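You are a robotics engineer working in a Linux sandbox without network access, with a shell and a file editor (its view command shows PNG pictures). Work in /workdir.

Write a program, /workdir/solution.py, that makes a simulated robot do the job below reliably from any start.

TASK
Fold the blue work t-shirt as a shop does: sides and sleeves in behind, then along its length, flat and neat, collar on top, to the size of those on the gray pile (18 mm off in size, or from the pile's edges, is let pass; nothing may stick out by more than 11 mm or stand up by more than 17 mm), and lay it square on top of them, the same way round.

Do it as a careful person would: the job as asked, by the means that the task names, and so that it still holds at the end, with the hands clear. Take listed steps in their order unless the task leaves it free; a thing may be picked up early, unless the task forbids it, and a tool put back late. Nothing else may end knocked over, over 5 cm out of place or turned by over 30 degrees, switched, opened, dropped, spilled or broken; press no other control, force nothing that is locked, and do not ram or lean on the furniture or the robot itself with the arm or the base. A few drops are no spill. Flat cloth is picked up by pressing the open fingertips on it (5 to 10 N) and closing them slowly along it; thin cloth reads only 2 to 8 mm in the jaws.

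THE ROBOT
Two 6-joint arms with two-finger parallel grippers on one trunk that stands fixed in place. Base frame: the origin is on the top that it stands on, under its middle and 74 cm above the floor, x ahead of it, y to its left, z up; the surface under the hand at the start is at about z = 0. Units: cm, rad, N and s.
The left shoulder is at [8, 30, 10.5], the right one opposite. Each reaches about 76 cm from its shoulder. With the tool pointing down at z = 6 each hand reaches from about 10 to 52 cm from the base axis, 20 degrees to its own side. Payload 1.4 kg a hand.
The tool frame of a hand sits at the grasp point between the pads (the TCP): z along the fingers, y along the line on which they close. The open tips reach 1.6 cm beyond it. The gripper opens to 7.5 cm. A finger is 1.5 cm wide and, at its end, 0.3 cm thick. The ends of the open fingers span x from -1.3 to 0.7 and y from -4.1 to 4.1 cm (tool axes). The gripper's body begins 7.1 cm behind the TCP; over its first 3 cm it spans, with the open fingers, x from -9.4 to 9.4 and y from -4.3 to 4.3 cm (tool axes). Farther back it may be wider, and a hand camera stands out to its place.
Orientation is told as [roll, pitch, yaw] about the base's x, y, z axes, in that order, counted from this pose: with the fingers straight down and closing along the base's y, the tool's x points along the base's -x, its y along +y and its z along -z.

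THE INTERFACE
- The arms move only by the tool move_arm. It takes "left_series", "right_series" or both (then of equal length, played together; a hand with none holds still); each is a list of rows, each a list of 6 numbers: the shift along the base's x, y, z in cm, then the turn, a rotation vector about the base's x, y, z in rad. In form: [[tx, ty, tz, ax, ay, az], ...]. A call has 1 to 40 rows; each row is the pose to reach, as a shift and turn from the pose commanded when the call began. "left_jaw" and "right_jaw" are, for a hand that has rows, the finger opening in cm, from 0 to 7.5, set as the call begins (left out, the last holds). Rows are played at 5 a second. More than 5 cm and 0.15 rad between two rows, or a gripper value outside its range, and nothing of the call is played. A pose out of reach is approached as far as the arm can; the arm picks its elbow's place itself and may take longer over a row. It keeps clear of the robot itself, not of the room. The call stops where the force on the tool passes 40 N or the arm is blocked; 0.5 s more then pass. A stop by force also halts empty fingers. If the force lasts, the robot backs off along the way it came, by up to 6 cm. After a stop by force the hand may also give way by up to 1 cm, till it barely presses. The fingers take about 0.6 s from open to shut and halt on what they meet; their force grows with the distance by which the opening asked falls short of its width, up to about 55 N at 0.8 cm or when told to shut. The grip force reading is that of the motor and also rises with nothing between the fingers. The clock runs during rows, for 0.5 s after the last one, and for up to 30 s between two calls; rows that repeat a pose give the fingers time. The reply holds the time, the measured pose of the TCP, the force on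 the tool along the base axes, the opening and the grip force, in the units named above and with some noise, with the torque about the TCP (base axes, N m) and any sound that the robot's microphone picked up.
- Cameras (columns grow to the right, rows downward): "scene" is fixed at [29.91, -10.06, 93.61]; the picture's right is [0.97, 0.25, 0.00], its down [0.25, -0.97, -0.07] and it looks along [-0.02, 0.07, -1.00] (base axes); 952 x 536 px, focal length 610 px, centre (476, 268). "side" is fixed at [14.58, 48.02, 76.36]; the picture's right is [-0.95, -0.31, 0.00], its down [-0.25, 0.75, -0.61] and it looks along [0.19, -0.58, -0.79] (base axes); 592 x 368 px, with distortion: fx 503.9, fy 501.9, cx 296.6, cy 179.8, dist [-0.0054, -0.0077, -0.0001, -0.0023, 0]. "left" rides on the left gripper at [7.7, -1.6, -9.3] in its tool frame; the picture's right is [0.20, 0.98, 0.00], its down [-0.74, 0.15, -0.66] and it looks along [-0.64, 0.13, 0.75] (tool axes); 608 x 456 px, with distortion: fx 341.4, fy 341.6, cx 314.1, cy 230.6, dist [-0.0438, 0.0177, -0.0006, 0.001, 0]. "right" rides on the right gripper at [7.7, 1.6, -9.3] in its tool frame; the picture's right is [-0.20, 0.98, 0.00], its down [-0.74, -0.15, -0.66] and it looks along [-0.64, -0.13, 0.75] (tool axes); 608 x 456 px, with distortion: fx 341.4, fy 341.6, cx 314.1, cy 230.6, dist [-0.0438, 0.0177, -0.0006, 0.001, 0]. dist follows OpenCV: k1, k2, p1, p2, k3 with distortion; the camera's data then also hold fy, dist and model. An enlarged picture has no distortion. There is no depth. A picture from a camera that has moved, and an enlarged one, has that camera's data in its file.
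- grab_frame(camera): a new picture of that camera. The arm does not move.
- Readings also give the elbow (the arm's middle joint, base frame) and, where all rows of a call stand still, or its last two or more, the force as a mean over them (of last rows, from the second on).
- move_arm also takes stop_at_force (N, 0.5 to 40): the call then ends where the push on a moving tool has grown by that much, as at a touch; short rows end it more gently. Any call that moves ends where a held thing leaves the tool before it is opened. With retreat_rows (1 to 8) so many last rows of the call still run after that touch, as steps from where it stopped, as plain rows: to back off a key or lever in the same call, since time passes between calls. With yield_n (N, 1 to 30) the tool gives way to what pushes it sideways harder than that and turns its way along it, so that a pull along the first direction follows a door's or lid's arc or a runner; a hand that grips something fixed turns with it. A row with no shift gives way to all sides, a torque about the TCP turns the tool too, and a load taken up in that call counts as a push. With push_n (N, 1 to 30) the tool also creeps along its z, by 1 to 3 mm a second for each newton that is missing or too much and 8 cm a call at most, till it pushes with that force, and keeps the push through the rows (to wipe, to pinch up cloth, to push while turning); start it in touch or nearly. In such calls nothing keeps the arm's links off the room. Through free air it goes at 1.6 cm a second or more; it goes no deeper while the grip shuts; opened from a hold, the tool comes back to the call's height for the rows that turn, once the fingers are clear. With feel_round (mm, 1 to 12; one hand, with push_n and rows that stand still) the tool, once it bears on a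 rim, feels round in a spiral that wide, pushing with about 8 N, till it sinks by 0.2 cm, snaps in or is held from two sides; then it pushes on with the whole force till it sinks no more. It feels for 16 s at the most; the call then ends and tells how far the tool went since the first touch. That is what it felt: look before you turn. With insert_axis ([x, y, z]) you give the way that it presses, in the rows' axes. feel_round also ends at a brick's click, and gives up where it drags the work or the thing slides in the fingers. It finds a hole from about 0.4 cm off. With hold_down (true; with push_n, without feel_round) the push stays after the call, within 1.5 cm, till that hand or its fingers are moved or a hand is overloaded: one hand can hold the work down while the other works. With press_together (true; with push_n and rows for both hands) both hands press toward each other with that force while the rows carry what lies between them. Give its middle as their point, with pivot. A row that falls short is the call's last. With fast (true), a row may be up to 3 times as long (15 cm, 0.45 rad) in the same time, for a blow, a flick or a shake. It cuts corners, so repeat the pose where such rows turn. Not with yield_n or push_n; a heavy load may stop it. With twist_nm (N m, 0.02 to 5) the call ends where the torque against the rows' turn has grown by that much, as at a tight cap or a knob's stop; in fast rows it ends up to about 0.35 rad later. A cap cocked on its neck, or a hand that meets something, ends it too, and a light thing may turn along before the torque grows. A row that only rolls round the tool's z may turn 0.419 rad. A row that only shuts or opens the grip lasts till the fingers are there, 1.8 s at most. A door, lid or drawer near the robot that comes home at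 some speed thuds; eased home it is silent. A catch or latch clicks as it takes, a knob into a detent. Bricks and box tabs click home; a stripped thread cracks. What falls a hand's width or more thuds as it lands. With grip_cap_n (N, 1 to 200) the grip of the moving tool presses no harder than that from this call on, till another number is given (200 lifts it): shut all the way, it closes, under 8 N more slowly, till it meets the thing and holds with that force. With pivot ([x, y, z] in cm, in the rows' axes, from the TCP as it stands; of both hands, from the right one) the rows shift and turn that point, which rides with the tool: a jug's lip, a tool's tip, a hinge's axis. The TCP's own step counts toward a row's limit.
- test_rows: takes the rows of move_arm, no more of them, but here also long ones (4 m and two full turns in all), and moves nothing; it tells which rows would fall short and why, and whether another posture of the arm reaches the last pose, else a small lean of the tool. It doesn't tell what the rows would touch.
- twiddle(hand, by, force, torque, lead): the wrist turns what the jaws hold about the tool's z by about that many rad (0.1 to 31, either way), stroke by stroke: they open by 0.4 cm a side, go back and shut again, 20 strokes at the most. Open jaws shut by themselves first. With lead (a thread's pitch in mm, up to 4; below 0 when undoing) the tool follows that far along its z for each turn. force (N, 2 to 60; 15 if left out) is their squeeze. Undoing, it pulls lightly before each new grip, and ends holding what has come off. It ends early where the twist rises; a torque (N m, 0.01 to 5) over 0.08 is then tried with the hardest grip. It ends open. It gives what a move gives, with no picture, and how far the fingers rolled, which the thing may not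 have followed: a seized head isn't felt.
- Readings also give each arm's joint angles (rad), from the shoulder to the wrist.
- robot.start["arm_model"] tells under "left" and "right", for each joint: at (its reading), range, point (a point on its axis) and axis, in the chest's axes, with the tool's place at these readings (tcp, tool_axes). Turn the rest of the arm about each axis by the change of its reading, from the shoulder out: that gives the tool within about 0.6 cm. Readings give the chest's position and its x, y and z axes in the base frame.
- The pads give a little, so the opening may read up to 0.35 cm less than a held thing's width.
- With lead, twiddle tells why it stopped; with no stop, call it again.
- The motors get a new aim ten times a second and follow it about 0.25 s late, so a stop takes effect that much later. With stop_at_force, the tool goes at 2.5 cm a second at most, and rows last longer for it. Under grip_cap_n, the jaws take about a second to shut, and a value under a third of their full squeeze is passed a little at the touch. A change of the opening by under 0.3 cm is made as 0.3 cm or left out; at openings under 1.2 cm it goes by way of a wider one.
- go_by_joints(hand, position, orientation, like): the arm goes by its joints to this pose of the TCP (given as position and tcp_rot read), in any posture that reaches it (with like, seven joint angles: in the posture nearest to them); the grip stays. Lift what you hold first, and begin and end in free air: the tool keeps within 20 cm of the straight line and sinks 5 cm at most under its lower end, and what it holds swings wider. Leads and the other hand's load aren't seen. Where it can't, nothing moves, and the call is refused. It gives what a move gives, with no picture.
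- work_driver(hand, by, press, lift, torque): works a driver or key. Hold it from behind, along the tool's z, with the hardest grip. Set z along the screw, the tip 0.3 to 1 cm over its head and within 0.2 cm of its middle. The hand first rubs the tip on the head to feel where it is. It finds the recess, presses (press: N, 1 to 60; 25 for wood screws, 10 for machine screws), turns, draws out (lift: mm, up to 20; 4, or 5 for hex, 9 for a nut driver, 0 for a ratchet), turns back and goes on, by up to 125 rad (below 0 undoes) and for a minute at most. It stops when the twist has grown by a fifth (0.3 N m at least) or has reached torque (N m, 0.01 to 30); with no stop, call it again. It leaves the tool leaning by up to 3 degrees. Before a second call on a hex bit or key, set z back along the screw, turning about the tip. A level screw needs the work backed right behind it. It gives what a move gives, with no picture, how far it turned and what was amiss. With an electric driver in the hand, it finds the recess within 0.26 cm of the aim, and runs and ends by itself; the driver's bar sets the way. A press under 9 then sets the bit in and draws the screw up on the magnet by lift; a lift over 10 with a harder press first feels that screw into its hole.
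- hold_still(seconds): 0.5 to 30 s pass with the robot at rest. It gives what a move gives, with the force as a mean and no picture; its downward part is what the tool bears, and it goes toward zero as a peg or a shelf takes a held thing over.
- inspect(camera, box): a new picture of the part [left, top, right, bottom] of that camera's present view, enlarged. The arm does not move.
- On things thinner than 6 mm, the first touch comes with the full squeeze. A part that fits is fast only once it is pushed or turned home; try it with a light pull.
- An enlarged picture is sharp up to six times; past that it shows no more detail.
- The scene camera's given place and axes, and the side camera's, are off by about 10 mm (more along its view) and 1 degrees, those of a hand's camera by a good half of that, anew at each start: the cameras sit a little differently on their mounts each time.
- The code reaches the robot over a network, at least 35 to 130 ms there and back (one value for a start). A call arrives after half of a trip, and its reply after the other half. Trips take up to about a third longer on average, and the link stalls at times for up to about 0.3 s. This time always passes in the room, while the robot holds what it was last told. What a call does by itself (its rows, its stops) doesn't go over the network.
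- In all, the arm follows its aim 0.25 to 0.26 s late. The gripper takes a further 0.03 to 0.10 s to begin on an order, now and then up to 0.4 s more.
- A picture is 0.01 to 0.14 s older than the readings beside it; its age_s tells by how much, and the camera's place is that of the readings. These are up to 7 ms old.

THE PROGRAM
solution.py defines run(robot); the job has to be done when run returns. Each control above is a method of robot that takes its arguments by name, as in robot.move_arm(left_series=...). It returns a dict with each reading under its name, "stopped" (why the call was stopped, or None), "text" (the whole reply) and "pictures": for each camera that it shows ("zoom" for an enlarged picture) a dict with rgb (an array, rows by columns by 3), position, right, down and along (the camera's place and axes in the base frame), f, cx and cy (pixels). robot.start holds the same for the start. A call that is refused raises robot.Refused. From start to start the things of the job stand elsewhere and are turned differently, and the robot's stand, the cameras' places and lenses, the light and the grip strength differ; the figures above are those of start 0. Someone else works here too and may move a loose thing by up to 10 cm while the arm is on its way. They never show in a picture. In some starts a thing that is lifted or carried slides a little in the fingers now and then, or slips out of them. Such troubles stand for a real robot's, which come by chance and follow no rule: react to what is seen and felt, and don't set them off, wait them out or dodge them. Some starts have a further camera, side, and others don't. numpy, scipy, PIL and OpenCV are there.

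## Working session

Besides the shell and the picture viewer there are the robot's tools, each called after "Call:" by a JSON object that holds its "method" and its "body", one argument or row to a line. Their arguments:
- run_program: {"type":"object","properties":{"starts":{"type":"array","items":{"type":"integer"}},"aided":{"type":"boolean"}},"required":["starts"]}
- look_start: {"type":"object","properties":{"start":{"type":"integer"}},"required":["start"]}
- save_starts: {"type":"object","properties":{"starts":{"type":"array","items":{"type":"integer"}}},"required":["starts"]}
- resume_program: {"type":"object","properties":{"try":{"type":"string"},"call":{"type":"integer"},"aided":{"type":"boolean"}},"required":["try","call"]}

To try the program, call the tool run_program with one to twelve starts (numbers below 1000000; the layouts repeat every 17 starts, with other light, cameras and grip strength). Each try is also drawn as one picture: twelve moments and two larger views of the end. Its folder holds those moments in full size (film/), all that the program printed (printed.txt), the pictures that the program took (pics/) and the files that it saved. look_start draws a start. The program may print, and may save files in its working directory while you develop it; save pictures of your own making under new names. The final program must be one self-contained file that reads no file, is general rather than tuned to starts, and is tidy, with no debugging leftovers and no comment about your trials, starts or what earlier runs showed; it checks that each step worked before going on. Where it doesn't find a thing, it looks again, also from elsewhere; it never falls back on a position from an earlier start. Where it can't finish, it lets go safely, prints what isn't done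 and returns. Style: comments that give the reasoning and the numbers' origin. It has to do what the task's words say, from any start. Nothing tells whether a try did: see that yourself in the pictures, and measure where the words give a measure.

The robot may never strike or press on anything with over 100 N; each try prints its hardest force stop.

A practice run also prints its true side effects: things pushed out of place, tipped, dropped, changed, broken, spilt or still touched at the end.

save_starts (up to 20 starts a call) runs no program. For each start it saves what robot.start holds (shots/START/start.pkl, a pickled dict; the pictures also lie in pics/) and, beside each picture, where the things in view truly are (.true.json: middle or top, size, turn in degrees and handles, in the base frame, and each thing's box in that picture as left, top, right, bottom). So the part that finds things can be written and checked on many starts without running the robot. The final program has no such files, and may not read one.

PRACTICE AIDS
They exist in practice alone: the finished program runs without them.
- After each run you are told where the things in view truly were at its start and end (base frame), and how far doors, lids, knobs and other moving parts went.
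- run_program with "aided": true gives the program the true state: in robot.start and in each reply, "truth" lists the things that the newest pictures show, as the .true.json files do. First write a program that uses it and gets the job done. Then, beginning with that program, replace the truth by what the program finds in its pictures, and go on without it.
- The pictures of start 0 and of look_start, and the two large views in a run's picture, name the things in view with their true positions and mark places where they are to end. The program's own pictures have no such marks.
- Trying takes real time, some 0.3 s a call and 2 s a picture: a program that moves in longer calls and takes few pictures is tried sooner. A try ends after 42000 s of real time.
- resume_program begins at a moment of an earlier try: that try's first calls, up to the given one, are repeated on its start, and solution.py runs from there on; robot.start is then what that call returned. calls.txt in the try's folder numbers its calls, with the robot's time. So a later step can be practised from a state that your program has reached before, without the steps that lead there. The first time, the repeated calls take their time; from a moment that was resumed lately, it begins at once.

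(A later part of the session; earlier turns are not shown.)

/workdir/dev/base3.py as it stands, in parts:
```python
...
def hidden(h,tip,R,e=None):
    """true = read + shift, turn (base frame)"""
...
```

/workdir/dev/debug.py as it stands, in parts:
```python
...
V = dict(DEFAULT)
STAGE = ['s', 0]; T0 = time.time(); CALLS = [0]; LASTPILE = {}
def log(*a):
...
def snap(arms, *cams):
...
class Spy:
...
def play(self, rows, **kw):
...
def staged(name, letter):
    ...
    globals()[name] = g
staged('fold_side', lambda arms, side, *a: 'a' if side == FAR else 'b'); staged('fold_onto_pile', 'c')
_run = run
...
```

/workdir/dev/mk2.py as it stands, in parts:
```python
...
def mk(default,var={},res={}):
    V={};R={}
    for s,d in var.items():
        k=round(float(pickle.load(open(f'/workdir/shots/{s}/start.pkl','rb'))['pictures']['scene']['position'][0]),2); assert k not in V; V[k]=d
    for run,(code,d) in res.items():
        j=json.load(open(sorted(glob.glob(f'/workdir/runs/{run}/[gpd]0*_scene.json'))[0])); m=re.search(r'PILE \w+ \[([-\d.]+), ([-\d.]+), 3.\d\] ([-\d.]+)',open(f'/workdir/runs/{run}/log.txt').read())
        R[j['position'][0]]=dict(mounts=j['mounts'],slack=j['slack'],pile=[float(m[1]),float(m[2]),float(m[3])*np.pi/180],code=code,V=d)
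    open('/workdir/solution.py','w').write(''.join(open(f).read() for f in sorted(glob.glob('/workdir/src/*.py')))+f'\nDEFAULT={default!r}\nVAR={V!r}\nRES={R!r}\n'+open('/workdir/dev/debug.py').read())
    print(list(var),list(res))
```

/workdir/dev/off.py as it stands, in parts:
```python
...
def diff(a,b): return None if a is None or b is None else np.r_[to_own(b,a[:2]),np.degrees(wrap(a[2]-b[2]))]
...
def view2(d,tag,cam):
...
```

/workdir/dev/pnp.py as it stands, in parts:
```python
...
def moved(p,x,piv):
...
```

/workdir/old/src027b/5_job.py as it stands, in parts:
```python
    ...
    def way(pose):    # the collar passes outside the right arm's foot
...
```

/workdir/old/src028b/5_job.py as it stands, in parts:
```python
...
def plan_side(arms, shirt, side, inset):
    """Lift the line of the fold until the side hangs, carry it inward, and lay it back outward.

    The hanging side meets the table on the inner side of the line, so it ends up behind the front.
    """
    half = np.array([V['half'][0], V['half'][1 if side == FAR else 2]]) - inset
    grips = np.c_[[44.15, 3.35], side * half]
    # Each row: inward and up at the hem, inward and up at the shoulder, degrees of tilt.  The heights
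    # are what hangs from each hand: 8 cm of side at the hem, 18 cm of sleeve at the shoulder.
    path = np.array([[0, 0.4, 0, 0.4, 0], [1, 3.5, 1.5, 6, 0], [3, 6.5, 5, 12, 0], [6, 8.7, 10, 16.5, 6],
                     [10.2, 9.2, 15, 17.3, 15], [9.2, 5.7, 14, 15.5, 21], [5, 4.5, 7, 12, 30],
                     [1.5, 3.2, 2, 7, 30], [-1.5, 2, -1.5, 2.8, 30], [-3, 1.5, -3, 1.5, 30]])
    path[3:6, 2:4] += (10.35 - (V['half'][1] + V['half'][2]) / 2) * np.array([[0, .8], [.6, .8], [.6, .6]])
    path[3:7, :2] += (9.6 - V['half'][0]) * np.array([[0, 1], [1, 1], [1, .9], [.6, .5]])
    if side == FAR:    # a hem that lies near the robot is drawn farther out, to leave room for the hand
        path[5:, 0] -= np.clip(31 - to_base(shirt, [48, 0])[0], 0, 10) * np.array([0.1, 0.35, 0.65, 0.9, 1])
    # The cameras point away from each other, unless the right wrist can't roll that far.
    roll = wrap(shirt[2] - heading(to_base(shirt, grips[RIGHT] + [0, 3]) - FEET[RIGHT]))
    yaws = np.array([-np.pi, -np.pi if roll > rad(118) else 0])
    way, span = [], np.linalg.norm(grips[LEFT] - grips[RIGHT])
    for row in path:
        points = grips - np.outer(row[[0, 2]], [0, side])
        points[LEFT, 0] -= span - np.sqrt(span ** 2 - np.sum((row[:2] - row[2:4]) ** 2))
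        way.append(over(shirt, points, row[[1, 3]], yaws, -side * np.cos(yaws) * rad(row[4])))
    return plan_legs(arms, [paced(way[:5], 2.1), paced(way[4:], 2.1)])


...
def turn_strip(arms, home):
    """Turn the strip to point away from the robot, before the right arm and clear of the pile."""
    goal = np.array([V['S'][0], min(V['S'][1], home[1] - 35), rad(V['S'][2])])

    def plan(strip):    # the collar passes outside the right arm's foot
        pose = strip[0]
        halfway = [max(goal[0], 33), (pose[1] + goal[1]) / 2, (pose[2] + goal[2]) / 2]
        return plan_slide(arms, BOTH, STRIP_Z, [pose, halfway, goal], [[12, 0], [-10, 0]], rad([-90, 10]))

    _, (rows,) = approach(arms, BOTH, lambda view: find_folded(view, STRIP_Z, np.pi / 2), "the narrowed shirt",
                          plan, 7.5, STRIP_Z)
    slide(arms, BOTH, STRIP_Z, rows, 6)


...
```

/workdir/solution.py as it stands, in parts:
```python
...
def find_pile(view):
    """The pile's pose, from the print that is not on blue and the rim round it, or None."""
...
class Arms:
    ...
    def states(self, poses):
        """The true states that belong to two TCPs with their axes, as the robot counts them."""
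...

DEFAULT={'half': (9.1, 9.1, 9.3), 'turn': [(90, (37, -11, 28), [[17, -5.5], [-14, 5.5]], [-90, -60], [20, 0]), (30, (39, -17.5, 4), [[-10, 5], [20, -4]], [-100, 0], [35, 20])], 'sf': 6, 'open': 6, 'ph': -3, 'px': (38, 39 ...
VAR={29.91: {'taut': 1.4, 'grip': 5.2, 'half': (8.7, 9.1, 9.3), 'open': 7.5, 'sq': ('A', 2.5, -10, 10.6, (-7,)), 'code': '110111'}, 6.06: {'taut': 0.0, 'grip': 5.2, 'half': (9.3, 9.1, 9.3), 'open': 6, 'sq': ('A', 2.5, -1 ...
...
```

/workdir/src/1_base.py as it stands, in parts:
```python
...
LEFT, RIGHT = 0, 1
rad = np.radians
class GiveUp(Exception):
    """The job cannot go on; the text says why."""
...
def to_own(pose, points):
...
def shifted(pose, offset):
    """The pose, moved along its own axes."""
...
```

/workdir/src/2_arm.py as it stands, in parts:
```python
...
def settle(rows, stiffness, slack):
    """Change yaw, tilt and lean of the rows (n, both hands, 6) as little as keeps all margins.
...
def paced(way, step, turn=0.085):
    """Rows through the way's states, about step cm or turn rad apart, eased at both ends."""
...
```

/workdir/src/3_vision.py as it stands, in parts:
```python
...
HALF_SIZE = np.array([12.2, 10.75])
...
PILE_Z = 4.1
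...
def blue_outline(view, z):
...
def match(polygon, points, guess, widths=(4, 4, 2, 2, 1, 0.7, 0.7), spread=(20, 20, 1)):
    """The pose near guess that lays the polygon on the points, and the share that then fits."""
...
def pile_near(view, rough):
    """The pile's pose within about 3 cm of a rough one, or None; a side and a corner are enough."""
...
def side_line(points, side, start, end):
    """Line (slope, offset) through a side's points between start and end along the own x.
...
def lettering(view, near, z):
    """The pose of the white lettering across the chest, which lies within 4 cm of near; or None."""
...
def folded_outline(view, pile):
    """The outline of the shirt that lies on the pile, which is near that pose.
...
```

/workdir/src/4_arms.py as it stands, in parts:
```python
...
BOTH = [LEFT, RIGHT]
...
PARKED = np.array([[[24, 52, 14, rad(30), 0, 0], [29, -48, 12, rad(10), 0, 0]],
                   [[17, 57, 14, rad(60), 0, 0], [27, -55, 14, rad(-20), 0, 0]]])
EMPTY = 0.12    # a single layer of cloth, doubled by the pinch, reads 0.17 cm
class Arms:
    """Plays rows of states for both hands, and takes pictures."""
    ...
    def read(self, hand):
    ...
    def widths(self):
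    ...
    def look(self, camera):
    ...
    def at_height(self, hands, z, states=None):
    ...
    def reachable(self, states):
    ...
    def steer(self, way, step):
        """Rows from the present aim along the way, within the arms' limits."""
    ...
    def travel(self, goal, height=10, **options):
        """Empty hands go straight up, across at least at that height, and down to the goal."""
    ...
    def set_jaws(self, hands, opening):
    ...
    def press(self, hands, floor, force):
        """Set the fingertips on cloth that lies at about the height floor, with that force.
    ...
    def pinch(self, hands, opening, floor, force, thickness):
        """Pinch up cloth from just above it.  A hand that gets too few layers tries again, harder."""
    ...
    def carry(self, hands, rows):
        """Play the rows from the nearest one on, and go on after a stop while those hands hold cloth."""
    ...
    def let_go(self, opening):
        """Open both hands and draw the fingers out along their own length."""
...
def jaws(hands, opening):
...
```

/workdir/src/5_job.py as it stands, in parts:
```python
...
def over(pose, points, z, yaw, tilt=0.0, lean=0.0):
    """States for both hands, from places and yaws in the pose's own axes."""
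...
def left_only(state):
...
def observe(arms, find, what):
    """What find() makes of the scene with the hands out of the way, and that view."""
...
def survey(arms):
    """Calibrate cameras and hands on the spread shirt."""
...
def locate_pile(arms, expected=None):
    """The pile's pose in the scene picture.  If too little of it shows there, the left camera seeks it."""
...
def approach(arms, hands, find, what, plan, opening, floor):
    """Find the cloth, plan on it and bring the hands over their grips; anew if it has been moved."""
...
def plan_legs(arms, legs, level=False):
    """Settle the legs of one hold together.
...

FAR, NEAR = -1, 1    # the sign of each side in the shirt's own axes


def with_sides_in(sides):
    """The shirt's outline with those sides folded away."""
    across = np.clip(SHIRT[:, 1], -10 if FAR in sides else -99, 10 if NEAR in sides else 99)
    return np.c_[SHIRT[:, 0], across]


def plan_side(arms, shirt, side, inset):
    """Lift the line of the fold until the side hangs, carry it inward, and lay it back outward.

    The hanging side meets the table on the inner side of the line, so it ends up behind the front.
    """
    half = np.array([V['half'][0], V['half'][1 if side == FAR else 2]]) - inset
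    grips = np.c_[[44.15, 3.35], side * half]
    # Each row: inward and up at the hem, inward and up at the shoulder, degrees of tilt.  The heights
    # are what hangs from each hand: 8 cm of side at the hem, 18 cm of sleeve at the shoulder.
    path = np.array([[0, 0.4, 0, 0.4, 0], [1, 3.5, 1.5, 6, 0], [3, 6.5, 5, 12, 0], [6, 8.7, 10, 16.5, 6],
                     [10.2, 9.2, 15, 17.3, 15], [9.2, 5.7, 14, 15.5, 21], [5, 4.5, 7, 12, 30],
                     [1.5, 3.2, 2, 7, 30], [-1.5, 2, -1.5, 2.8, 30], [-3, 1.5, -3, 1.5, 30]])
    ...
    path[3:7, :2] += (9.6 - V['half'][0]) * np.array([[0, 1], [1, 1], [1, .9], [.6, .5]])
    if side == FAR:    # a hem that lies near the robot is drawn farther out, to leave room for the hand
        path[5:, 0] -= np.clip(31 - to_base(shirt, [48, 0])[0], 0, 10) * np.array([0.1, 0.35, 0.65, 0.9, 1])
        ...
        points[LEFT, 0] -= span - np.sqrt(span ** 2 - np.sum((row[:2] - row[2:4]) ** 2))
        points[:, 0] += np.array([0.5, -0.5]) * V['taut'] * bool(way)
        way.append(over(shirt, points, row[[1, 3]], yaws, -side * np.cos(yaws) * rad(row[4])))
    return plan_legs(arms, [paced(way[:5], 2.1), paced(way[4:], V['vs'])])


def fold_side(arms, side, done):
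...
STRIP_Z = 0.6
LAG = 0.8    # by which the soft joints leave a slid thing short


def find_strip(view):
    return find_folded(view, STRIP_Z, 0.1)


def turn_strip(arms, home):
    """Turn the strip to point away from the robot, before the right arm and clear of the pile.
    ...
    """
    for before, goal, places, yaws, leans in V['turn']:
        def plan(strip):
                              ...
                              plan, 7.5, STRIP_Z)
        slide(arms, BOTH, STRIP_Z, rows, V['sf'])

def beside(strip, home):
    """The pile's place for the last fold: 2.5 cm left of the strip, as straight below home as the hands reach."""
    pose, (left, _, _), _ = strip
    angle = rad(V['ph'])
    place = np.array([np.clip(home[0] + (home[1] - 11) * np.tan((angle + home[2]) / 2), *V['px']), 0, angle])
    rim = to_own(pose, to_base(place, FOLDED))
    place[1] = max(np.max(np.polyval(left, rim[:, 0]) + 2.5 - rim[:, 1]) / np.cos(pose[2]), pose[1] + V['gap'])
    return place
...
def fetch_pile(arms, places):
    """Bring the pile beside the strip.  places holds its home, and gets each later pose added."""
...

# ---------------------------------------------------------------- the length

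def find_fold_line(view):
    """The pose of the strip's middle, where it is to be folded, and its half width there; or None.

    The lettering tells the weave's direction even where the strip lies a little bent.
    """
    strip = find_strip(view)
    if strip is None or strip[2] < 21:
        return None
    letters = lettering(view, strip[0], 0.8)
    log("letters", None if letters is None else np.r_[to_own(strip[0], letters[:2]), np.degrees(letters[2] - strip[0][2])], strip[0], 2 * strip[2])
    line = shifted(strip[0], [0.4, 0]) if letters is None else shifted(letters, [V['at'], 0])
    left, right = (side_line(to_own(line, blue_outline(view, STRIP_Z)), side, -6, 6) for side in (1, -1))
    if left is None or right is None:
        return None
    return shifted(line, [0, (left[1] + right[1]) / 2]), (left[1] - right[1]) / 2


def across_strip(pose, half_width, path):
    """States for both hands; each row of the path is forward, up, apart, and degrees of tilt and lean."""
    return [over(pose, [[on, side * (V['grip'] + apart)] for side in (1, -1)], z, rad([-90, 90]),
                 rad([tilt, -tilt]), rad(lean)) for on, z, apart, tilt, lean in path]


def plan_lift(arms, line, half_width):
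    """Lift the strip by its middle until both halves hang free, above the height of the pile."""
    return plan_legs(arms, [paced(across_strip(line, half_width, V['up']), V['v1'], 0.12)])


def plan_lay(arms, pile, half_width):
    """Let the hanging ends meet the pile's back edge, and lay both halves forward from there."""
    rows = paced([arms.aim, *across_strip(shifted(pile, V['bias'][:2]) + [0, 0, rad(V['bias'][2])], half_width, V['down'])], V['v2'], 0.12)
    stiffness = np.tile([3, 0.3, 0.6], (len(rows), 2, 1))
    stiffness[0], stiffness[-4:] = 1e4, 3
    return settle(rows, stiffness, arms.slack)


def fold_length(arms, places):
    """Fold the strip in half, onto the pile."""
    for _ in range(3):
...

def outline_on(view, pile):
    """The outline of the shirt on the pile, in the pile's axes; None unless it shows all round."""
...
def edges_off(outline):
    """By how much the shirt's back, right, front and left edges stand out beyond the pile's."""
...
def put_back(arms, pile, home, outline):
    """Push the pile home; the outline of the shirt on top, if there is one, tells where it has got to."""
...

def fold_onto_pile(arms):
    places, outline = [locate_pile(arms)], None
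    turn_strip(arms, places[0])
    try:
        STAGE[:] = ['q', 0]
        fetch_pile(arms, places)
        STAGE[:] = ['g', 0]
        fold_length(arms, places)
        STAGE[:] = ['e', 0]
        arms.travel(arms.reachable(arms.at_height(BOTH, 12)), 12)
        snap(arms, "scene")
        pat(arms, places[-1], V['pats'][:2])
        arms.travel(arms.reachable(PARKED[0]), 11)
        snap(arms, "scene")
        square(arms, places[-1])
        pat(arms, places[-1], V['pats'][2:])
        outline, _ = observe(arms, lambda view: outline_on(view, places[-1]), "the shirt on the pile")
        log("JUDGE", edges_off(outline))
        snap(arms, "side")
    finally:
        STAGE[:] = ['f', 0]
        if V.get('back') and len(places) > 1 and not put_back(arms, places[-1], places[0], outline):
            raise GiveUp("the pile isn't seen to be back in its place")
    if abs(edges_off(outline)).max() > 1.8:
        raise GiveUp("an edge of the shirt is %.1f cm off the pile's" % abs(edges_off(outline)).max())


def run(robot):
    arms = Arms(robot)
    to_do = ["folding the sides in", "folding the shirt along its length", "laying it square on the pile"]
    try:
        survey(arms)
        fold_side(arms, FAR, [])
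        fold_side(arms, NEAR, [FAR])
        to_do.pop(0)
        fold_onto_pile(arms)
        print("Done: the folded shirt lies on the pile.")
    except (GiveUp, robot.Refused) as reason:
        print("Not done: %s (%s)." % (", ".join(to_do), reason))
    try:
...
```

View /tmp/m.png

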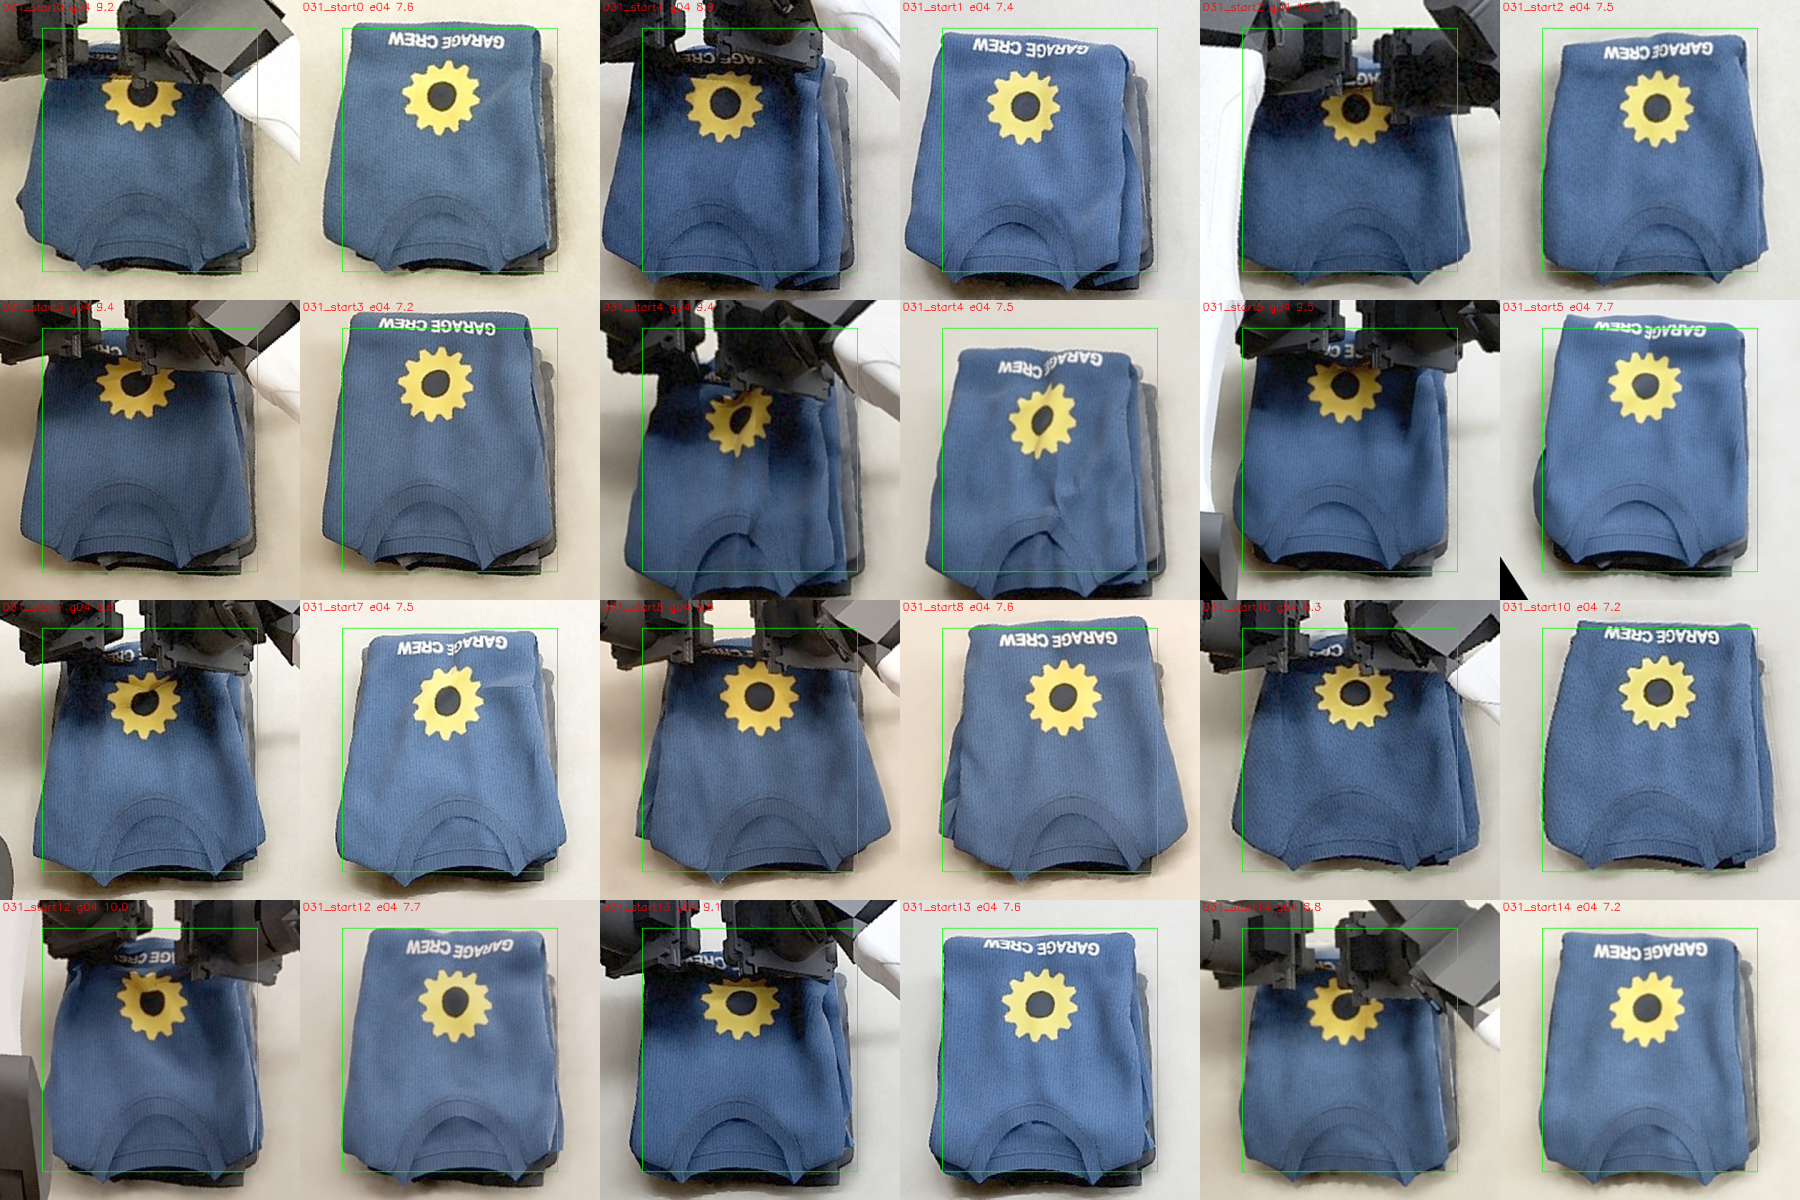

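```bash
cd /workdir; cp -r src old/src031; cp dev/debug.py old/debug031.py
python3 - <<'EOF'
import re
s=open('/workdir/src/5_job.py').read()
def rep(a,b,n=1):
    global s
    assert s.count(a)>=1,a
    s=s.replace(a,b)
# drop the logging
s=''.join(l for l in s.splitlines(True) if not re.match(r'\s*(log\(|snap\(|STAGE)',l))
rep('''FAR, NEAR = -1, 1    # the sign of each side in the shirt's own axes
''','''FAR, NEAR = -1, 1    # the sign of each side in the shirt's own axes
# Where the line of a side's fold is pinched, at the hem and at the shoulder.  The fold's roundness
# adds the rest of the pile's half width; the hem is kept narrower, so that it hides under the top.
SIDE_GRIPS = np.array([[44.15, 8.9], [3.35, 9.2]])
# Each row: inward and up at the hem, inward and up at the shoulder, degrees of tilt.  The heights
# are what hangs from each hand: 9 cm of side at the hem, 18 cm of sleeve at the shoulder.
SIDE_PATH = np.array([[0, 0.4, 0, 0.4, 0], [1, 3.5, 1.5, 6, 0], [3, 6.5, 5, 12, 0], [6, 9.4, 10, 17.4, 6],
                      [10.9, 9.9, 15.7, 18.2, 15], [9.9, 6.3, 14.7, 16.2, 21], [5.4, 4.9, 7, 12, 30],
                      [1.5, 3.2, 2, 7, 30], [-1.5, 2, -1.5, 2.8, 30], [-3, 1.5, -3, 1.5, 30]])
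''')
a=s.index("    half = np.array([V['half'][0]"); b=s.index("    if side == FAR:    # a hem")
s=s[:a]+"    grips, path = (SIDE_GRIPS - [0, inset]) * [1, side], SIDE_PATH.copy()\n"+s[b:]
rep("        points[:, 0] += np.array([0.5, -0.5]) * V['taut'] * bool(way)\n","")
rep("paced(way[4:], V['vs'])","paced(way[4:], 2.1)")
rep('''LAG = 0.8    # by which the soft joints leave a slid thing short
''','''LAG = 0.8    # by which the soft joints leave a slid thing short
# The two slides of the strip: its rough heading before, its pose after, and for each hand the place
# on it, the yaw and the lean.  Angles are in degrees.  The poses keep both hands within their reach.
TURNS = [(90, (37, -11, 28), [[17, -5.5], [-14, 5.5]], [-90, -60], [20, 0]),
         (30, (39, -17.5, 4), [[-10, 5], [20, -4]], [-100, 0], [35, 20])]
''')
rep("def turn_strip(arms, home):","def turn_strip(arms):"); rep("in V['turn']:","in TURNS:"); rep("rows, V['sf'])","rows, 6)")
rep("turn_strip(arms, places[0])","turn_strip(arms)")
rep('''    """The pile's place for the last fold: 2.5 cm left of the strip, as straight below home as the hands reach."""
''','''    """The pile's place for the last fold, as straight below home as both hands reach.

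    It is 2.5 cm or more from the strip's edge and 31 cm from its middle, which leaves room for the
    left hand's camera while that hand pinches the strip.
    """
''')
rep("angle = rad(V['ph'])","angle = rad(-3)"); rep("*V['px']","38, 39.5"); rep("V['gap']","31")
a=s.index("# ---------------------------------------------------------------- the length"); b=s.index("def outline_on(")
s=s[:a]+'''# ---------------------------------------------------------------- the length

# The hands pinch this far from the strip's middle line: deep enough to hold both folded sides
# shut, and as near to each other as they can come when they lean outward by LEAN degrees.
GRIP, LEAN = 4.3, 31
# Rows of: forward, up, apart, degrees of tilt.  Each half hangs 23.5 cm long, so at 27.5 cm the
# ends just reach the pile's top.  Drawing the hands a little apart keeps the cloth from sagging.
LIFT = np.array([[0, 0.5, 0, 0], [-2, 6, 0, 0], [-5.5, 13, 0.2, 5], [-9, 19, 0.4, 10], [-11, 25, 0.4, 16],
                 [-11.3, 27.5, 0.4, 16]])
LAY = np.array([[-16.9, 27.3, 0.4, 20], [-15, 26.2, 0.4, 18], [-9.8, 23.7, 0.4, 12], [-1.8, 15.6, 0.4, 5],
                [5, 9.1, 0.4, 0], [7.7, 7.1, 0.5, 0], [9.7, 6.3, 0.6, 0]])
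LAY_AIM = np.array([0.5, -0.4, rad(3)])    # from the pile's pose; the farther arm gives more
COLLAR_X = -11.0     # the middle of a folded shirt's back edge
NEAR_ENOUGH = 0.8    # under half of what is let pass


def find_fold_line(view):
    """The pose of the strip's middle, where it is to be folded, or None.

    That is 1 cm below the lettering, which tells the weave's direction even where the strip lies
    a little bent.
    """
    strip = find_strip(view)
    if strip is None or strip[2] < 21:
        return None
    letters = lettering(view, strip[0], 0.8)
    line = shifted(strip[0], [0.4, 0]) if letters is None else shifted(letters, [1.0, 0])
    left, right = (side_line(to_own(line, blue_outline(view, STRIP_Z)), side, -6, 6) for side in (1, -1))
    if left is None or right is None:
        return None
    return shifted(line, [0, (left[1] + right[1]) / 2])


def across_strip(pose, path):
    return [over(pose, [[on, GRIP + apart], [on, -GRIP - apart]], z, rad([-90, 90]), rad([tilt, -tilt]), rad(LEAN))
            for on, z, apart, tilt in path]


def follow(arms, pose, path):
    """Carry the fold along the path, slowly, since a swing lets the folded sides fall open."""
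    rows = paced([arms.aim, *across_strip(pose, path)], 1.0, 0.12)
    stiffness = np.tile([3, 0.3, 0.6], (len(rows), 2, 1))
    stiffness[0], stiffness[-4:] = 1e4, 3
    arms.carry([], settle(rows, stiffness, arms.slack))


def lift_strip(arms):
    """Lift the strip by its middle until both halves hang free, above the height of the pile."""
    def plan(line):
        return plan_legs(arms, [paced(across_strip(line, LIFT), 2.8, 0.12)])

    for _ in range(3):
        _, (up,) = approach(arms, BOTH, find_fold_line, "the narrowed shirt", plan, 7.5, STRIP_Z)
        arms.pinch(BOTH, 7.5, 0.5, 8, 0.3)
        if arms.carry(BOTH, up):
            return
        arms.carry([], up[::-1])
        arms.let_go(4)
    raise GiveUp("the shirt slips from the fingers")


def collar_end_off(view, pile):
    """How far the collar end lies ahead and to the left of its place on the pile; None if it is hidden."""
    x, y = to_own(pile, folded_outline(view, pile)).T
    back, left, right = x[(x < -6) & (abs(y) < 7)], y[(x < -2) & (y > 7)], y[(x < -2) & (y < -7)]
    if min(len(back), len(left), len(right)) < 6:
        return None
    return np.array([back.mean() - COLLAR_X, (np.percentile(left, 80) + np.percentile(right, 20)) / 2])


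def lay_on_pile(arms, pile):
    """Let the hanging ends meet the pile's back edge, and lay both halves forward from there.

    The hands place the fold, but the collar end lands as it hangs.  So it is looked at before they
    let go, and a miss is lifted and laid again, shifted and turned about the fold.
    """
    aim = shifted(pile, LAY_AIM[:2]) + [0, 0, LAY_AIM[2]]
    follow(arms, aim, LAY)
    for _ in range(2):
        off = collar_end_off(arms.look("scene"), pile)
        if off is None or abs(off).max() < NEAR_ENOUGH or arms.widths().min() < EMPTY:
            break
        follow(arms, aim, LAY[::-1])
        ahead, aside = np.clip(off, -3, 3)
        aim = shifted(aim, [-ahead, -aside / 2]) + [0, 0, aside / 20]
        follow(arms, aim, LAY)
    arms.let_go(4)
    arms.travel(arms.reachable(arms.at_height(BOTH, 12)), 12)


def left_over(pose, x, y, z, yaw):
    return left_only(over(pose, [x, y], z, yaw)[LEFT])


def pat_flat(arms, pile):
    """Press the fold down where the pinches have left it standing, and then where the sleeves cross."""
    for x, y, force in [(10, 4, 8), (10, -4, 8), (-2, 4, 10), (-2, -4, 10)]:
        arms.travel(settle([left_over(pile, x, y, 10, 0)], [3, 1e4, 0.3], arms.slack)[0], 10, **jaws([LEFT], 7.5))
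        arms.press([LEFT], 5.2, force)
        arms.play(arms.steer([arms.at_height([LEFT], 10)], 2.5))


'''+s[b:]
a=s.index("def fold_onto_pile(arms):")
s=s[:a]+'''def fold_onto_pile(arms):
    """Fold the strip in half onto the pile.  Once the pile has been fetched it is put back in any case."""
    places, outline = [locate_pile(arms)], None
    turn_strip(arms)
    try:
        fetch_pile(arms, places)
        lift_strip(arms)
        # The hands hide part of the pile now, so this look only tells whether it has been moved.
        seen = pile_near(arms.look("scene"), places[-1])
        if seen is not None and np.linalg.norm(seen[:2] - places[-1][:2]) > 1.2:
            places.append(seen)
        lay_on_pile(arms, places[-1])
        pat_flat(arms, places[-1])
        outline, _ = observe(arms, lambda view: outline_on(view, places[-1]), "the shirt on the pile")
    finally:
        if len(places) > 1 and not put_back(arms, places[-1], places[0], outline):
            raise GiveUp("the pile isn't seen to be back in its place")
    if abs(edges_off(outline)).max() > 1.8:
        raise GiveUp("an edge of the shirt is %.1f cm off the pile's" % abs(edges_off(outline)).max())


def run(robot):
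    arms = Arms(robot)
    to_do = "folding the shirt and laying it square on the pile"
    try:
        survey(arms)
        fold_side(arms, FAR, [])
        fold_side(arms, NEAR, [FAR])
        to_do = "folding the shirt along its length, square onto the pile"
        fold_onto_pile(arms)
        print("Done: the folded shirt lies on the pile.")
    except (GiveUp, robot.Refused) as reason:
        print("Not done: %s (%s)." % (to_do, reason))
    try:
        arms.set_jaws(BOTH, 5)
        arms.travel(arms.reachable(PARKED[1]), 14)
    except (GiveUp, robot.Refused) as reason:
        print("The hands are open but not parked (%s)." % reason)
'''
open('/workdir/src/5_job.py','w').write(s)
b=open('/workdir/src/1_base.py').read()
if not b.startswith('"""'):
    b='''"""Fold the blue t-shirt as a shop does, and lay it square on the gray pile.

1. The cameras and hands are calibrated on the spread shirt's outline.
2. Each side, with its sleeve, is folded in behind, which leaves a strip.
3. The strip is turned to point away from the robot, and the pile is slid beside it.
4. The strip is lifted by its middle and laid on the pile, collar on top, and patted flat.
5. The pile is pushed back to where it was.

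Lengths are in cm and angles in rad, in the base frame, unless told otherwise.
"""
'''+b
    open('/workdir/src/1_base.py','w').write(b)
d=open('/workdir/dev/debug.py').read()
a=d.index("staged('fold_side'")
d=d[:a]+'''staged('fold_side', lambda arms, side, *a: 'a' if side == FAR else 'b'); staged('fold_onto_pile', 'c'); staged('fetch_pile', 'q'); staged('lift_strip', 'g')
staged('lay_on_pile', 'h'); staged('pat_flat', 'e'); staged('put_back', 'f')
def hook(name, before=None, after=None):
    f = globals()[name]
    def g(*a, **k):
        if before: before(*a)
        r = f(*a, **k)
        if after: after(r, *a)
        return r
    globals()[name] = g
def dg(p): return None if p is None else np.r_[p[:2], np.degrees(p[2])]
hook('calibrate', after=lambda r, *a: log('cal', r[3], np.degrees(r[2][:, :3]).ravel(), r[2][:, 3:].ravel()))
hook('locate_pile', after=lambda r, *a: log('pile', dg(r)))
hook('beside', after=lambda r, strip, home: log('BESIDE', dg(r), 'strip', dg(strip[0])))
hook('lettering', after=lambda r, v, near, z: log('letters', None if r is None else np.r_[to_own(near, r[:2]), np.degrees(r[2] - near[2])], dg(near)))
hook('lay_on_pile', before=lambda arms, pile: log('LAYON', dg(pile)))
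hook('collar_end_off', after=lambda r, *a: log('OFF', '%s%02d' % tuple(STAGE), r))
hook('follow', after=lambda r, arms, pose, path: path[0][1] > 20 and snap(arms, 'scene'))
hook('lay_on_pile', after=lambda r, arms, pile: (STAGE.__setitem__(slice(None), ['e', 0]), snap(arms, 'scene')))
hook('outline_on', after=lambda r, *a: log('JUDGE', None if r is None else edges_off(r)))
hook('put_back', before=lambda arms, *a: snap(arms, 'side'), after=lambda r, *a: log('BACKOK', r))
hook('next_stop', before=lambda pile, home: log('BACK', to_own(home, pile[:2]), np.degrees(pile[2] - home[2])))
_run = run
RESUME = {}
def run(robot):
    spy = Spy(robot)
    V.update(VAR.get(round(float(robot.start['pictures']['scene']['position'][0]), 2), {})); log(V); exec(V.get('all', '') + '\\n' + V.get('do', ''), globals())
    try: _run(spy)
    except Exception: log('!! CRASH', traceback.format_exc()); raise
    STAGE[:] = ['z', 0]; snap(spy.arms, 'scene', 'side')
'''
open('/workdir/dev/debug.py','w').write(d)
EOF
grep -n "V\[\|V\.get" src/*.py; cat dev/fake2.py | head -60
cat > /tmp/mk.py <<'EOF'
import sys; sys.path.insert(0,'/workdir/dev'); from mk2 import mk
import numpy as np
D=dict(all='NEAR_ENOUGH=0')
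VAR={}
for i,n in enumerate([0,1,2,3,4,5,6,7,8,10,12,13]):
    r=[i%2,i//2%2]
    VAR[n]=dict(do=('' if r[0] else 'LIFT[:,2]=0;LAY[:,2]=[0,0,0,0,0,.2,.4];')+'SIDE_GRIPS[0,1]=%s'%(9.2 if r[1] else 8.7),code=''.join(map(str,r)))
if __name__=='__main__':
    mk(D,VAR,{}); print({n:v['code'] for n,v in VAR.items()})
EOF
python3 /tmp/mk.py; cp /tmp/mk.py dev/mk032.py
```

```text
# dry run of solution.py: perfect arms, a made-up cloth, drawn pictures
import sys,pickle,json,os,copy,time,glob,numpy as np,cv2,importlib.util
from scipy.spatial.transform import Rotation as Rot
class Fake:
    class Refused(Exception): pass
    def __init__(s,n,m):
        s.m=m; s.start=pickle.load(open(f'/workdir/shots/{n}/start.pkl','rb')); s.o={k:copy.deepcopy(v) for k,v in s.start.items() if k!='pictures'}; s.o['text']=''; s.o['stopped']=None; s.start['pictures'].pop('side',None)
        T=sum([json.load(open(f))['things'] for f in sorted(glob.glob(f'/workdir/shots/{n}/pics/000_*.true.json'))],[])
        c=np.array([t for t in T if 'blue' in t['name']][0]['own_corners'])[:,:2]; f=m.heading(c[0]-c[1])+np.pi/2; s.pose=np.r_[(c[0]+c[1])/2-48.15*m.unit(f),f]
        t=[t for t in T if 'gray' in t['name'] and t['centre'][2]>2][0]; s.pile=np.r_[t['centre'][:2],np.radians(t['yaw']-90)]; s.poly=m.SHIRT.copy(); s.stage=0
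    def tip(s,h): R=Rot.from_euler('xyz',s.o[h+'_tcp_rot']).as_matrix()@s.m.DOWN; return np.array(s.o[h+'_position'])+1.7*R[:,2],R
    def move_arm(s,**a):
        o,m=s.o,s.m; was=o['left_gripper_width']; l0,R0=s.tip('left'); r0=s.tip('right')[0]
        for h in ('left','right'):
            r=np.vstack([np.zeros(6),a[h+'_series']]); n=len(r)-1; assert 0<n<=40; k=3 if a.get('fast') else 1
            assert np.linalg.norm(np.diff(r[:,:3],axis=0),axis=1).max()<5*k
            Q=Rot.from_rotvec(r[:,3:]); assert (Q[1:]*Q[:-1].inv()).magnitude().max()<.15*k
            o[h+'_position']=list(np.array(o[h+'_position'])+r[-1,:3]); o[h+'_tcp_rot']=list((Q[-1]*Rot.from_euler('xyz',o[h+'_tcp_rot'])).as_euler('xyz'))
            if h+'_jaw' in a: o[h+'_gripper_width']=max(a[h+'_jaw'],.7 if s.tip(h)[0][2]<4.5 else 0)
        l,r=s.tip('left')[0][:2],s.tip('right')[0][:2]; now=o['left_gripper_width']
        st=m.STAGE[0]; low=s.tip('left')[0][2]<1
        onp=st=='q' and np.linalg.norm(l0[:2]-s.pile[:2])<16 and s.tip('left')[0][2]<4.6 and l0[2]<4.6 and n>2 and np.linalg.norm(l-l0[:2])>1
        if now>7 and low and l0[2]<1 and n>2 and st=='c':
            f=s.pose[2]+m.wrap(m.heading(l-r)-m.heading(l0[:2]-r0[:2])); s.pose=np.r_[l-m.to_own(s.pose,l0[:2])@m.axes(f),f]
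        if onp:
            d=a['left_series'][-1][5]; s.pile=np.r_[l-m.to_own(s.pile,l0[:2])@m.axes(s.pile[2]+.93*d),s.pile[2]+.93*d]
        if st=='f' and now>7 and n>3 and l0[2]<6 and 4<s.tip('left')[0][2]<7:
            R=s.tip('left')[1]; f=m.heading(R[:2,1]); rel=np.r_[m.to_own(s.pile,s.pose[:2]),s.pose[2]-s.pile[2]]; own=m.to_own(s.pile,l0[:2]); s.pile=np.r_[l-(own+[.5,.8])@m.axes(f),f]; s.pose=np.r_[m.to_base(s.pile,rel[:2]),f+rel[2]]
        if was!=.7 and now==.7: s.own=m.to_own(s.pose,[l,r])
        if was==.7 and now>1 and s.stage<3:
            f=m.wrap(m.heading(l-r)-m.heading(s.own[0]-s.own[1])); s.pose=np.r_[l-(s.own[0]-[2.5*(st=='g'),0])@m.axes(f),f]
            if st=='a': s.poly[:,1]=np.maximum(s.poly[:,1],-9.4)
            if st=='b': s.poly[:,1]=np.minimum(s.poly[:,1],9.4); s.stage=1
            if st=='g': s.poly[:,0]=np.minimum(s.poly[:,0],22.5); s.stage=3
        o['t']+=n*.2+.6; return dict(o)
    def grab_frame(s,camera):
        if camera=='side': raise s.Refused()
        m=s.m; s.o['t']+=.13; p=dict(s.start['pictures'][camera]); H,W=p['rgb'].shape[:2]; p.pop('dist',None); p['fy']=p['f']
        if camera!='scene':
            t,R=s.tip(camera); y=1 if camera=='right' else -1; p['position']=t+R@[7.7,1.6*y,-11]
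            p['right'],p['down'],p['along']=(R@Rot.from_matrix(np.array([[-.2*y,.98,0],[-.74,-.15*y,-.66],[-.64,-.13*y,.75]]).T).as_matrix()).T
        im=np.full((H,W,3),200,np.uint8); A=np.array([p['right'],p['down'],p['along']])
        def fill(P,z,c):
            P=np.vstack([np.linspace(a,b,12) for a,b in zip(P,np.roll(P,-1,0))]); Y=(np.c_[P,np.full(len(P),z)]-p['position'])@A.T; q=Y[:,:2]/np.maximum(Y[:,2:],1)*p['f']+[p['cx'],p['cy']]; cv2.fillPoly(im,[np.round(q*4).astype(np.int32)],c,8,2)
        ring=3.8*m.unit(np.arange(0,6.3,.5)); low=np.r_[m.to_base(s.pile,m.LOWER_SHIRT[:2]),s.pile[2]+m.LOWER_SHIRT[2]]
        for q,z in ((low,.5),(low,1.5),(s.pile,2.7),(s.pile,3.6)): fill(m.to_base(q,m.FOLDED),z,(90,90,90))
        fill(m.to_base(s.pile,m.PILE_GEAR+ring),4.1,(230,200,40)); z=5.3 if np.linalg.norm(m.to_base(s.pose,[10,0])-s.pile[:2])<9 else .3+.3*s.stage
        fill(m.to_base(s.pose,s.poly),z,(40,70,130)); fill(m.to_base(s.pose,ring+[16.3,0]),z,(230,200,40))
        fill(m.to_base(s.pose,[[22,-5.8],[23.2,-5.8],[23.2,5.8],[22,5.8]]),z,(240,240,240)) if s.stage==1 else 0
        if camera!='scene': x=317 if camera=='left' else 311; cv2.fillPoly(im,[np.array([[x-4,190],[x+4,190],[x+92,456],[x-92,456]])],(15,15,15))
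        p['rgb']=im; return dict(s.o,pictures={camera:p})
for n in sys.argv[1:]:
    os.makedirs(f'/tmp/f{n}',exist_ok=True); os.chdir(f'/tmp/f{n}'); os.system('rm -f *'); open('log.txt','w')
    sp=importlib.util.spec_from_file_location('sol','/workdir/solution.py'); m=importlib.util.module_from_spec(sp); sp.loader.exec_module(m)
    t=time.process_time(); f=Fake(n,m); m.run(f); print(n,'t',round(f.o['t']),'cpu',round(time.process_time()-t,1),*['\n    '+l.strip()[:150] for l in open('log.txt') if '!!' in l or l.startswith('MOVED')]+[l.strip() for l in open('log.txt') if l.startswith(('JUDGE','BACK','BESIDE','AGAIN'))])
[0, 1, 2, 3, 4, 5, 6, 7, 8, 10, 12, 13] []
{0: '00', 1: '10', 2: '01', 3: '11', 4: '00', 5: '10', 6: '01', 7: '11', 8: '00', 10: '10', 12: '01', 13: '11'}
```

```bash
cd /workdir; sed -i "s/(st=='g')/(st in 'gh')/; s/if st=='g': s.poly/if st in 'gh': s.poly/" dev/fake2.py; timeout 500 python3 dev/fake2.py 0 3; grep -A2 "follow" /tmp/f0/log.txt | head -30; grep OFF /tmp/f0/log.txt
```

```text
Done: the folded shirt lies on the pile.
0 t 193 cpu 6.9 BESIDE [39.5  13.51 -3.  ] strip [ 38.92 -17.49   4.1 ] BESIDE [39.5  13.51 -3.  ] strip [ 38.92 -17.49   4.1 ] JUDGE [ 0.33 -0.84 -0.31 -1.15] BACK [ -0.01 -24.9 ] 6.855658890062006 BACK [ -0.83 -12.44] -3.816318457702856 BACK [-0.78  0.18] -1.2672454258060062 BACKOK True
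Done: the folded shirt lies on the pile.
3 t 179 cpu 6.9 BESIDE [39.5  13.48 -3.  ] strip [ 39.07 -17.52   4.12] BESIDE [39.5  13.48 -3.  ] strip [ 39.07 -17.52   4.12] JUDGE [ 0.34 -1.04 -0.35 -0.88] BACK [ -0.53 -12.14] 10.724332549237323 BACK [-1.24  0.01] -9.203547039125887 BACKOK True
[75] h carry<follow<g n=67 t=130.1 real=5 
     left [49.61 17.07  6.3 ] [-90.  -0.  32.] err [-0. -0.  0.] F [0.2, 0.2, 0.2] w 0.7
     right [49.57  7.67  6.3 ] [88. -5. 34.] err [ 0.  0. -0.] F [-0.6, 0.5, 0.4] w 0.7
OFF h01 None
```

```bash
cd /workdir; cat > /tmp/t1.py <<'EOF'
exec(open('/workdir/dev/off.py').read())
exec(''.join(open(f).read() for f in sorted(glob.glob('/workdir/src/[45]_*.py'))))
sys.path.insert(0,'/workdir/dev'); from ev import states,frame
R=[]
for n in [0,1,2,3,4,5,7,8,10,12,13,14]:
    run=f'031_start{n}'; S=states('/workdir/runs/'+run); t,up,lo=S['g04']; v=view2(run,'g04','scene'); p=find_pile(view2(run,'g01','scene'))
    if p is None: p=pile_near(view2(run,'g01','scene'),up)
    o=collar_end_off(v,p); c=to_own(up,np.array(t['corners'])[:,:2]); c=c[c[:,0]<0]; nk=to_own(up,t['neck'][:2]); R.append(np.r_[o,nk[0],c[:,1].mean(),nk[1],diff(p,up)]); print(n,R[-1])
R=np.array(R); print(R.mean(0),R.std(0),(R[:,2:4]-R[:,:2]).std(0))
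EOF
timeout 300 python3 /tmp/t1.py
cat > /tmp/t2.py <<'EOF'
import re
s=open('/workdir/solution.py').read()
open('/tmp/sol_t.py','w').write(s+"\ncollar_end_off=lambda v,p: np.array([1.5,-2.0])\n")
EOF
python3 /tmp/t2.py; sed "s#/workdir/solution.py#/tmp/sol_t.py#" dev/fake2.py > /tmp/fake3.py; timeout 200 python3 /tmp/fake3.py 0; grep -A2 "follow" /tmp/f0/log.txt | head -30
```

```text
0 [  0.3   0.6 -10.3   0.9   0.4  -0.6   0.8  -0.2]
1 [ -0.8   1.7 -11.5   2.3   3.3  -1.0   1.0   0.3]
2 [None np.float64(-11.29498093397527) np.float64(0.19923229220808647) np.float64(-0.3916703985943526) -1.2144512651004609 -0.3119728015506489 -0.8583206530060384]
3 [  0.6   0.8 -10.2   1.1   2.1  -0.1   0.5  -0.7]
4 [ -1.3   1.4 -12.5   1.5   1.6  -1.5   0.1   1.0]
5 [  0.6  -0.6 -10.3   0.9   1.6  -0.4   0.3  -1.8]
7 [ -0.6   0.1 -11.4   0.5  -0.8  -0.5   0.0   0.1]
8 [ -0.6  -0.7 -11.4  -0.6  -1.5  -0.1  -0.5   0.4]
10 [  0.2  -0.6 -11.2   0.0   0.0  -0.2  -0.2  -0.9]
12 [ -0.4   0.3 -11.1   1.1  -0.1  -0.7  -0.7  -0.3]
13 [ -0.2   0.1 -11.0   0.4   0.7  -1.1   0.7   0.3]
14 [ -0.6   0.6 -11.6   0.5   0.3  -0.8   0.1   1.0]
Not done: folding the shirt along its length, square onto the pile (an edge of the shirt is 3.6 cm off the pile's).
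0 t 226 cpu 8.5 BESIDE [39.5  13.51 -3.  ] strip [ 38.92 -17.49   4.1 ] BESIDE [39.5  13.51 -3.  ] strip [ 38.92 -17.49   4.1 ] JUDGE [ 3.56 -1.89 -2.65  1.44] BACK [ -0.01 -24.9 ] 6.855658890062006 BACK [ -0.8  -12.51] -4.093553929540209 BACK [-0.61  0.17] -1.2727527809806154 BACKOK True
[75] h carry<follow<g n=67 t=130.1 real=6 
     left [49.61 17.07  6.3 ] [-90.  -0.  32.] err [-0. -0.  0.] F [0.2, 0.2, 0.2] w 0.7
     right [49.57  7.67  6.3 ] [88. -5. 34.] err [ 0.  0. -0.] F [-0.6, 0.5, 0.4] w 0.7
[78] h carry<follow<g n=37 t=138.4 real=6 
     left [23.01 16.78 27.3 ] [-90.  18.  32.] err [-0. -0.  0.] F [0.2, 0.2, 0.2] w 0.7
     right [22.97  8.18 27.3 ] [ 90. -20.  35.] err [ 0.  0. -0.] F [-0.6, 0.5, 0.4] w 0.7
[79] h carry<follow<g n=39 t=146.8 real=6 
     left [48.53 17.08  6.3 ] [-96.   0.  33.] err [-0. -0.  0.] F [0.2, 0.2, 0.2] w 0.7
     right [47.55  7.73  6.3 ] [84. -1. 33.] err [ 0.  0. -0.] F [-0.6, 0.5, 0.4] w 0.7
[82] h carry<follow<g n=36 t=154.8 real=7 
     left [22.03 19.44 27.3 ] [-91.  27.  22.] err [-0. -0.  0.] F [0.2, 0.2, 0.2] w 0.7
     right [21.14 10.89 27.3 ] [ 87. -19.  44.] err [ 0.  0. -0.] F [-0.6, 0.5, 0.4] w 0.7
[83] h carry<follow<g n=39 t=163.2 real=7 
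     left [47.46 17.2   6.3 ] [-102.    0.   33.] err [-0. -0.  0.] F [0.2, 0.2, 0.2] w 0.7
     right [45.55  8.    6.3 ] [78.  0. 33.] err [ 0.  0. -0.] F [-0.6, 0.5, 0.4] w 0.7Traceback (most recent call last):
  File "/tmp/t1.py", line 9, in <module>
    R=np.array(R); print(R.mean(0),R.std(0),(R[:,2:4]-R[:,:2]).std(0))
ValueError: setting an array element with a sequence. The requested array has an inhomogeneous shape after 1 dimensions. The detected shape was (12,) + inhomogeneous part.
```

```bash
cd /workdir; python3 - <<'EOF'
s=open('/workdir/src/5_job.py').read()
a=s.index("def collar_end_off("); b=s.index("def lay_on_pile(")
s=s[:a]+'''def collar_end_off(view, pile):
    """How far the collar end lies ahead and to the left of its place on the pile; None if it is hidden."""
    x, y = to_own(pile, blue_outline(view, PILE_Z + 0.7)).T
    back, sides = x[(x < -6) & (abs(y) < 7)], [y[(x < -2) & (side * y > 7)] for side in (1, -1)]
    aside = [np.sign(side[0]) * (np.percentile(abs(side), 80) - HALF_SIZE[1]) for side in sides if len(side) > 5]
    return np.array([back.mean() - COLLAR_X, np.mean(aside)]) if len(back) > 5 and aside else None


'''+s[b:]
s=s.replace("COLLAR_X = -11.0 ","COLLAR_X = -11.3 ")
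open('/workdir/src/5_job.py','w').write(s)
EOF
timeout 300 python3 /tmp/t1.py; python3 /tmp/mk.py
```

```text
0 [  0.6   0.8 -10.3   0.9   0.4  -0.6   0.8  -0.2]
1 [ -0.6   1.9 -11.5   2.3   3.3  -1.0   1.0   0.3]
2 [ -0.0  -0.9 -11.3   0.2  -0.4  -1.2  -0.3  -0.9]
3 [  0.9   1.0 -10.2   1.1   2.1  -0.1   0.5  -0.7]
4 [ -1.1   1.6 -12.5   1.5   1.6  -1.5   0.1   1.0]
5 [  0.8  -0.7 -10.3   0.9   1.6  -0.4   0.3  -1.8]
7 [ -0.3   0.3 -11.4   0.5  -0.8  -0.5   0.0   0.1]
8 [ -0.3  -0.5 -11.4  -0.6  -1.5  -0.1  -0.5   0.4]
10 [  0.4  -0.4 -11.2   0.0   0.0  -0.2  -0.2  -0.9]
12 [ -0.1   0.3 -11.1   1.1  -0.1  -0.7  -0.7  -0.3]
13 [  0.1   0.3 -11.0   0.4   0.7  -1.1   0.7   0.3]
14 [ -0.5   0.8 -11.6   0.5   0.3  -0.8   0.1   1.0]
[ -0.0   0.4 -11.2   0.7   0.6  -0.7   0.1  -0.1] [ 0.6  0.9  0.6  0.7  1.3  0.4  0.5  0.8] [ 0.2  0.5]
[0, 1, 2, 3, 4, 5, 6, 7, 8, 10, 12, 13] []
{0: '00', 1: '10', 2: '01', 3: '11', 4: '00', 5: '10', 6: '01', 7: '11', 8: '00', 10: '10', 12: '01', 13: '11'}
```

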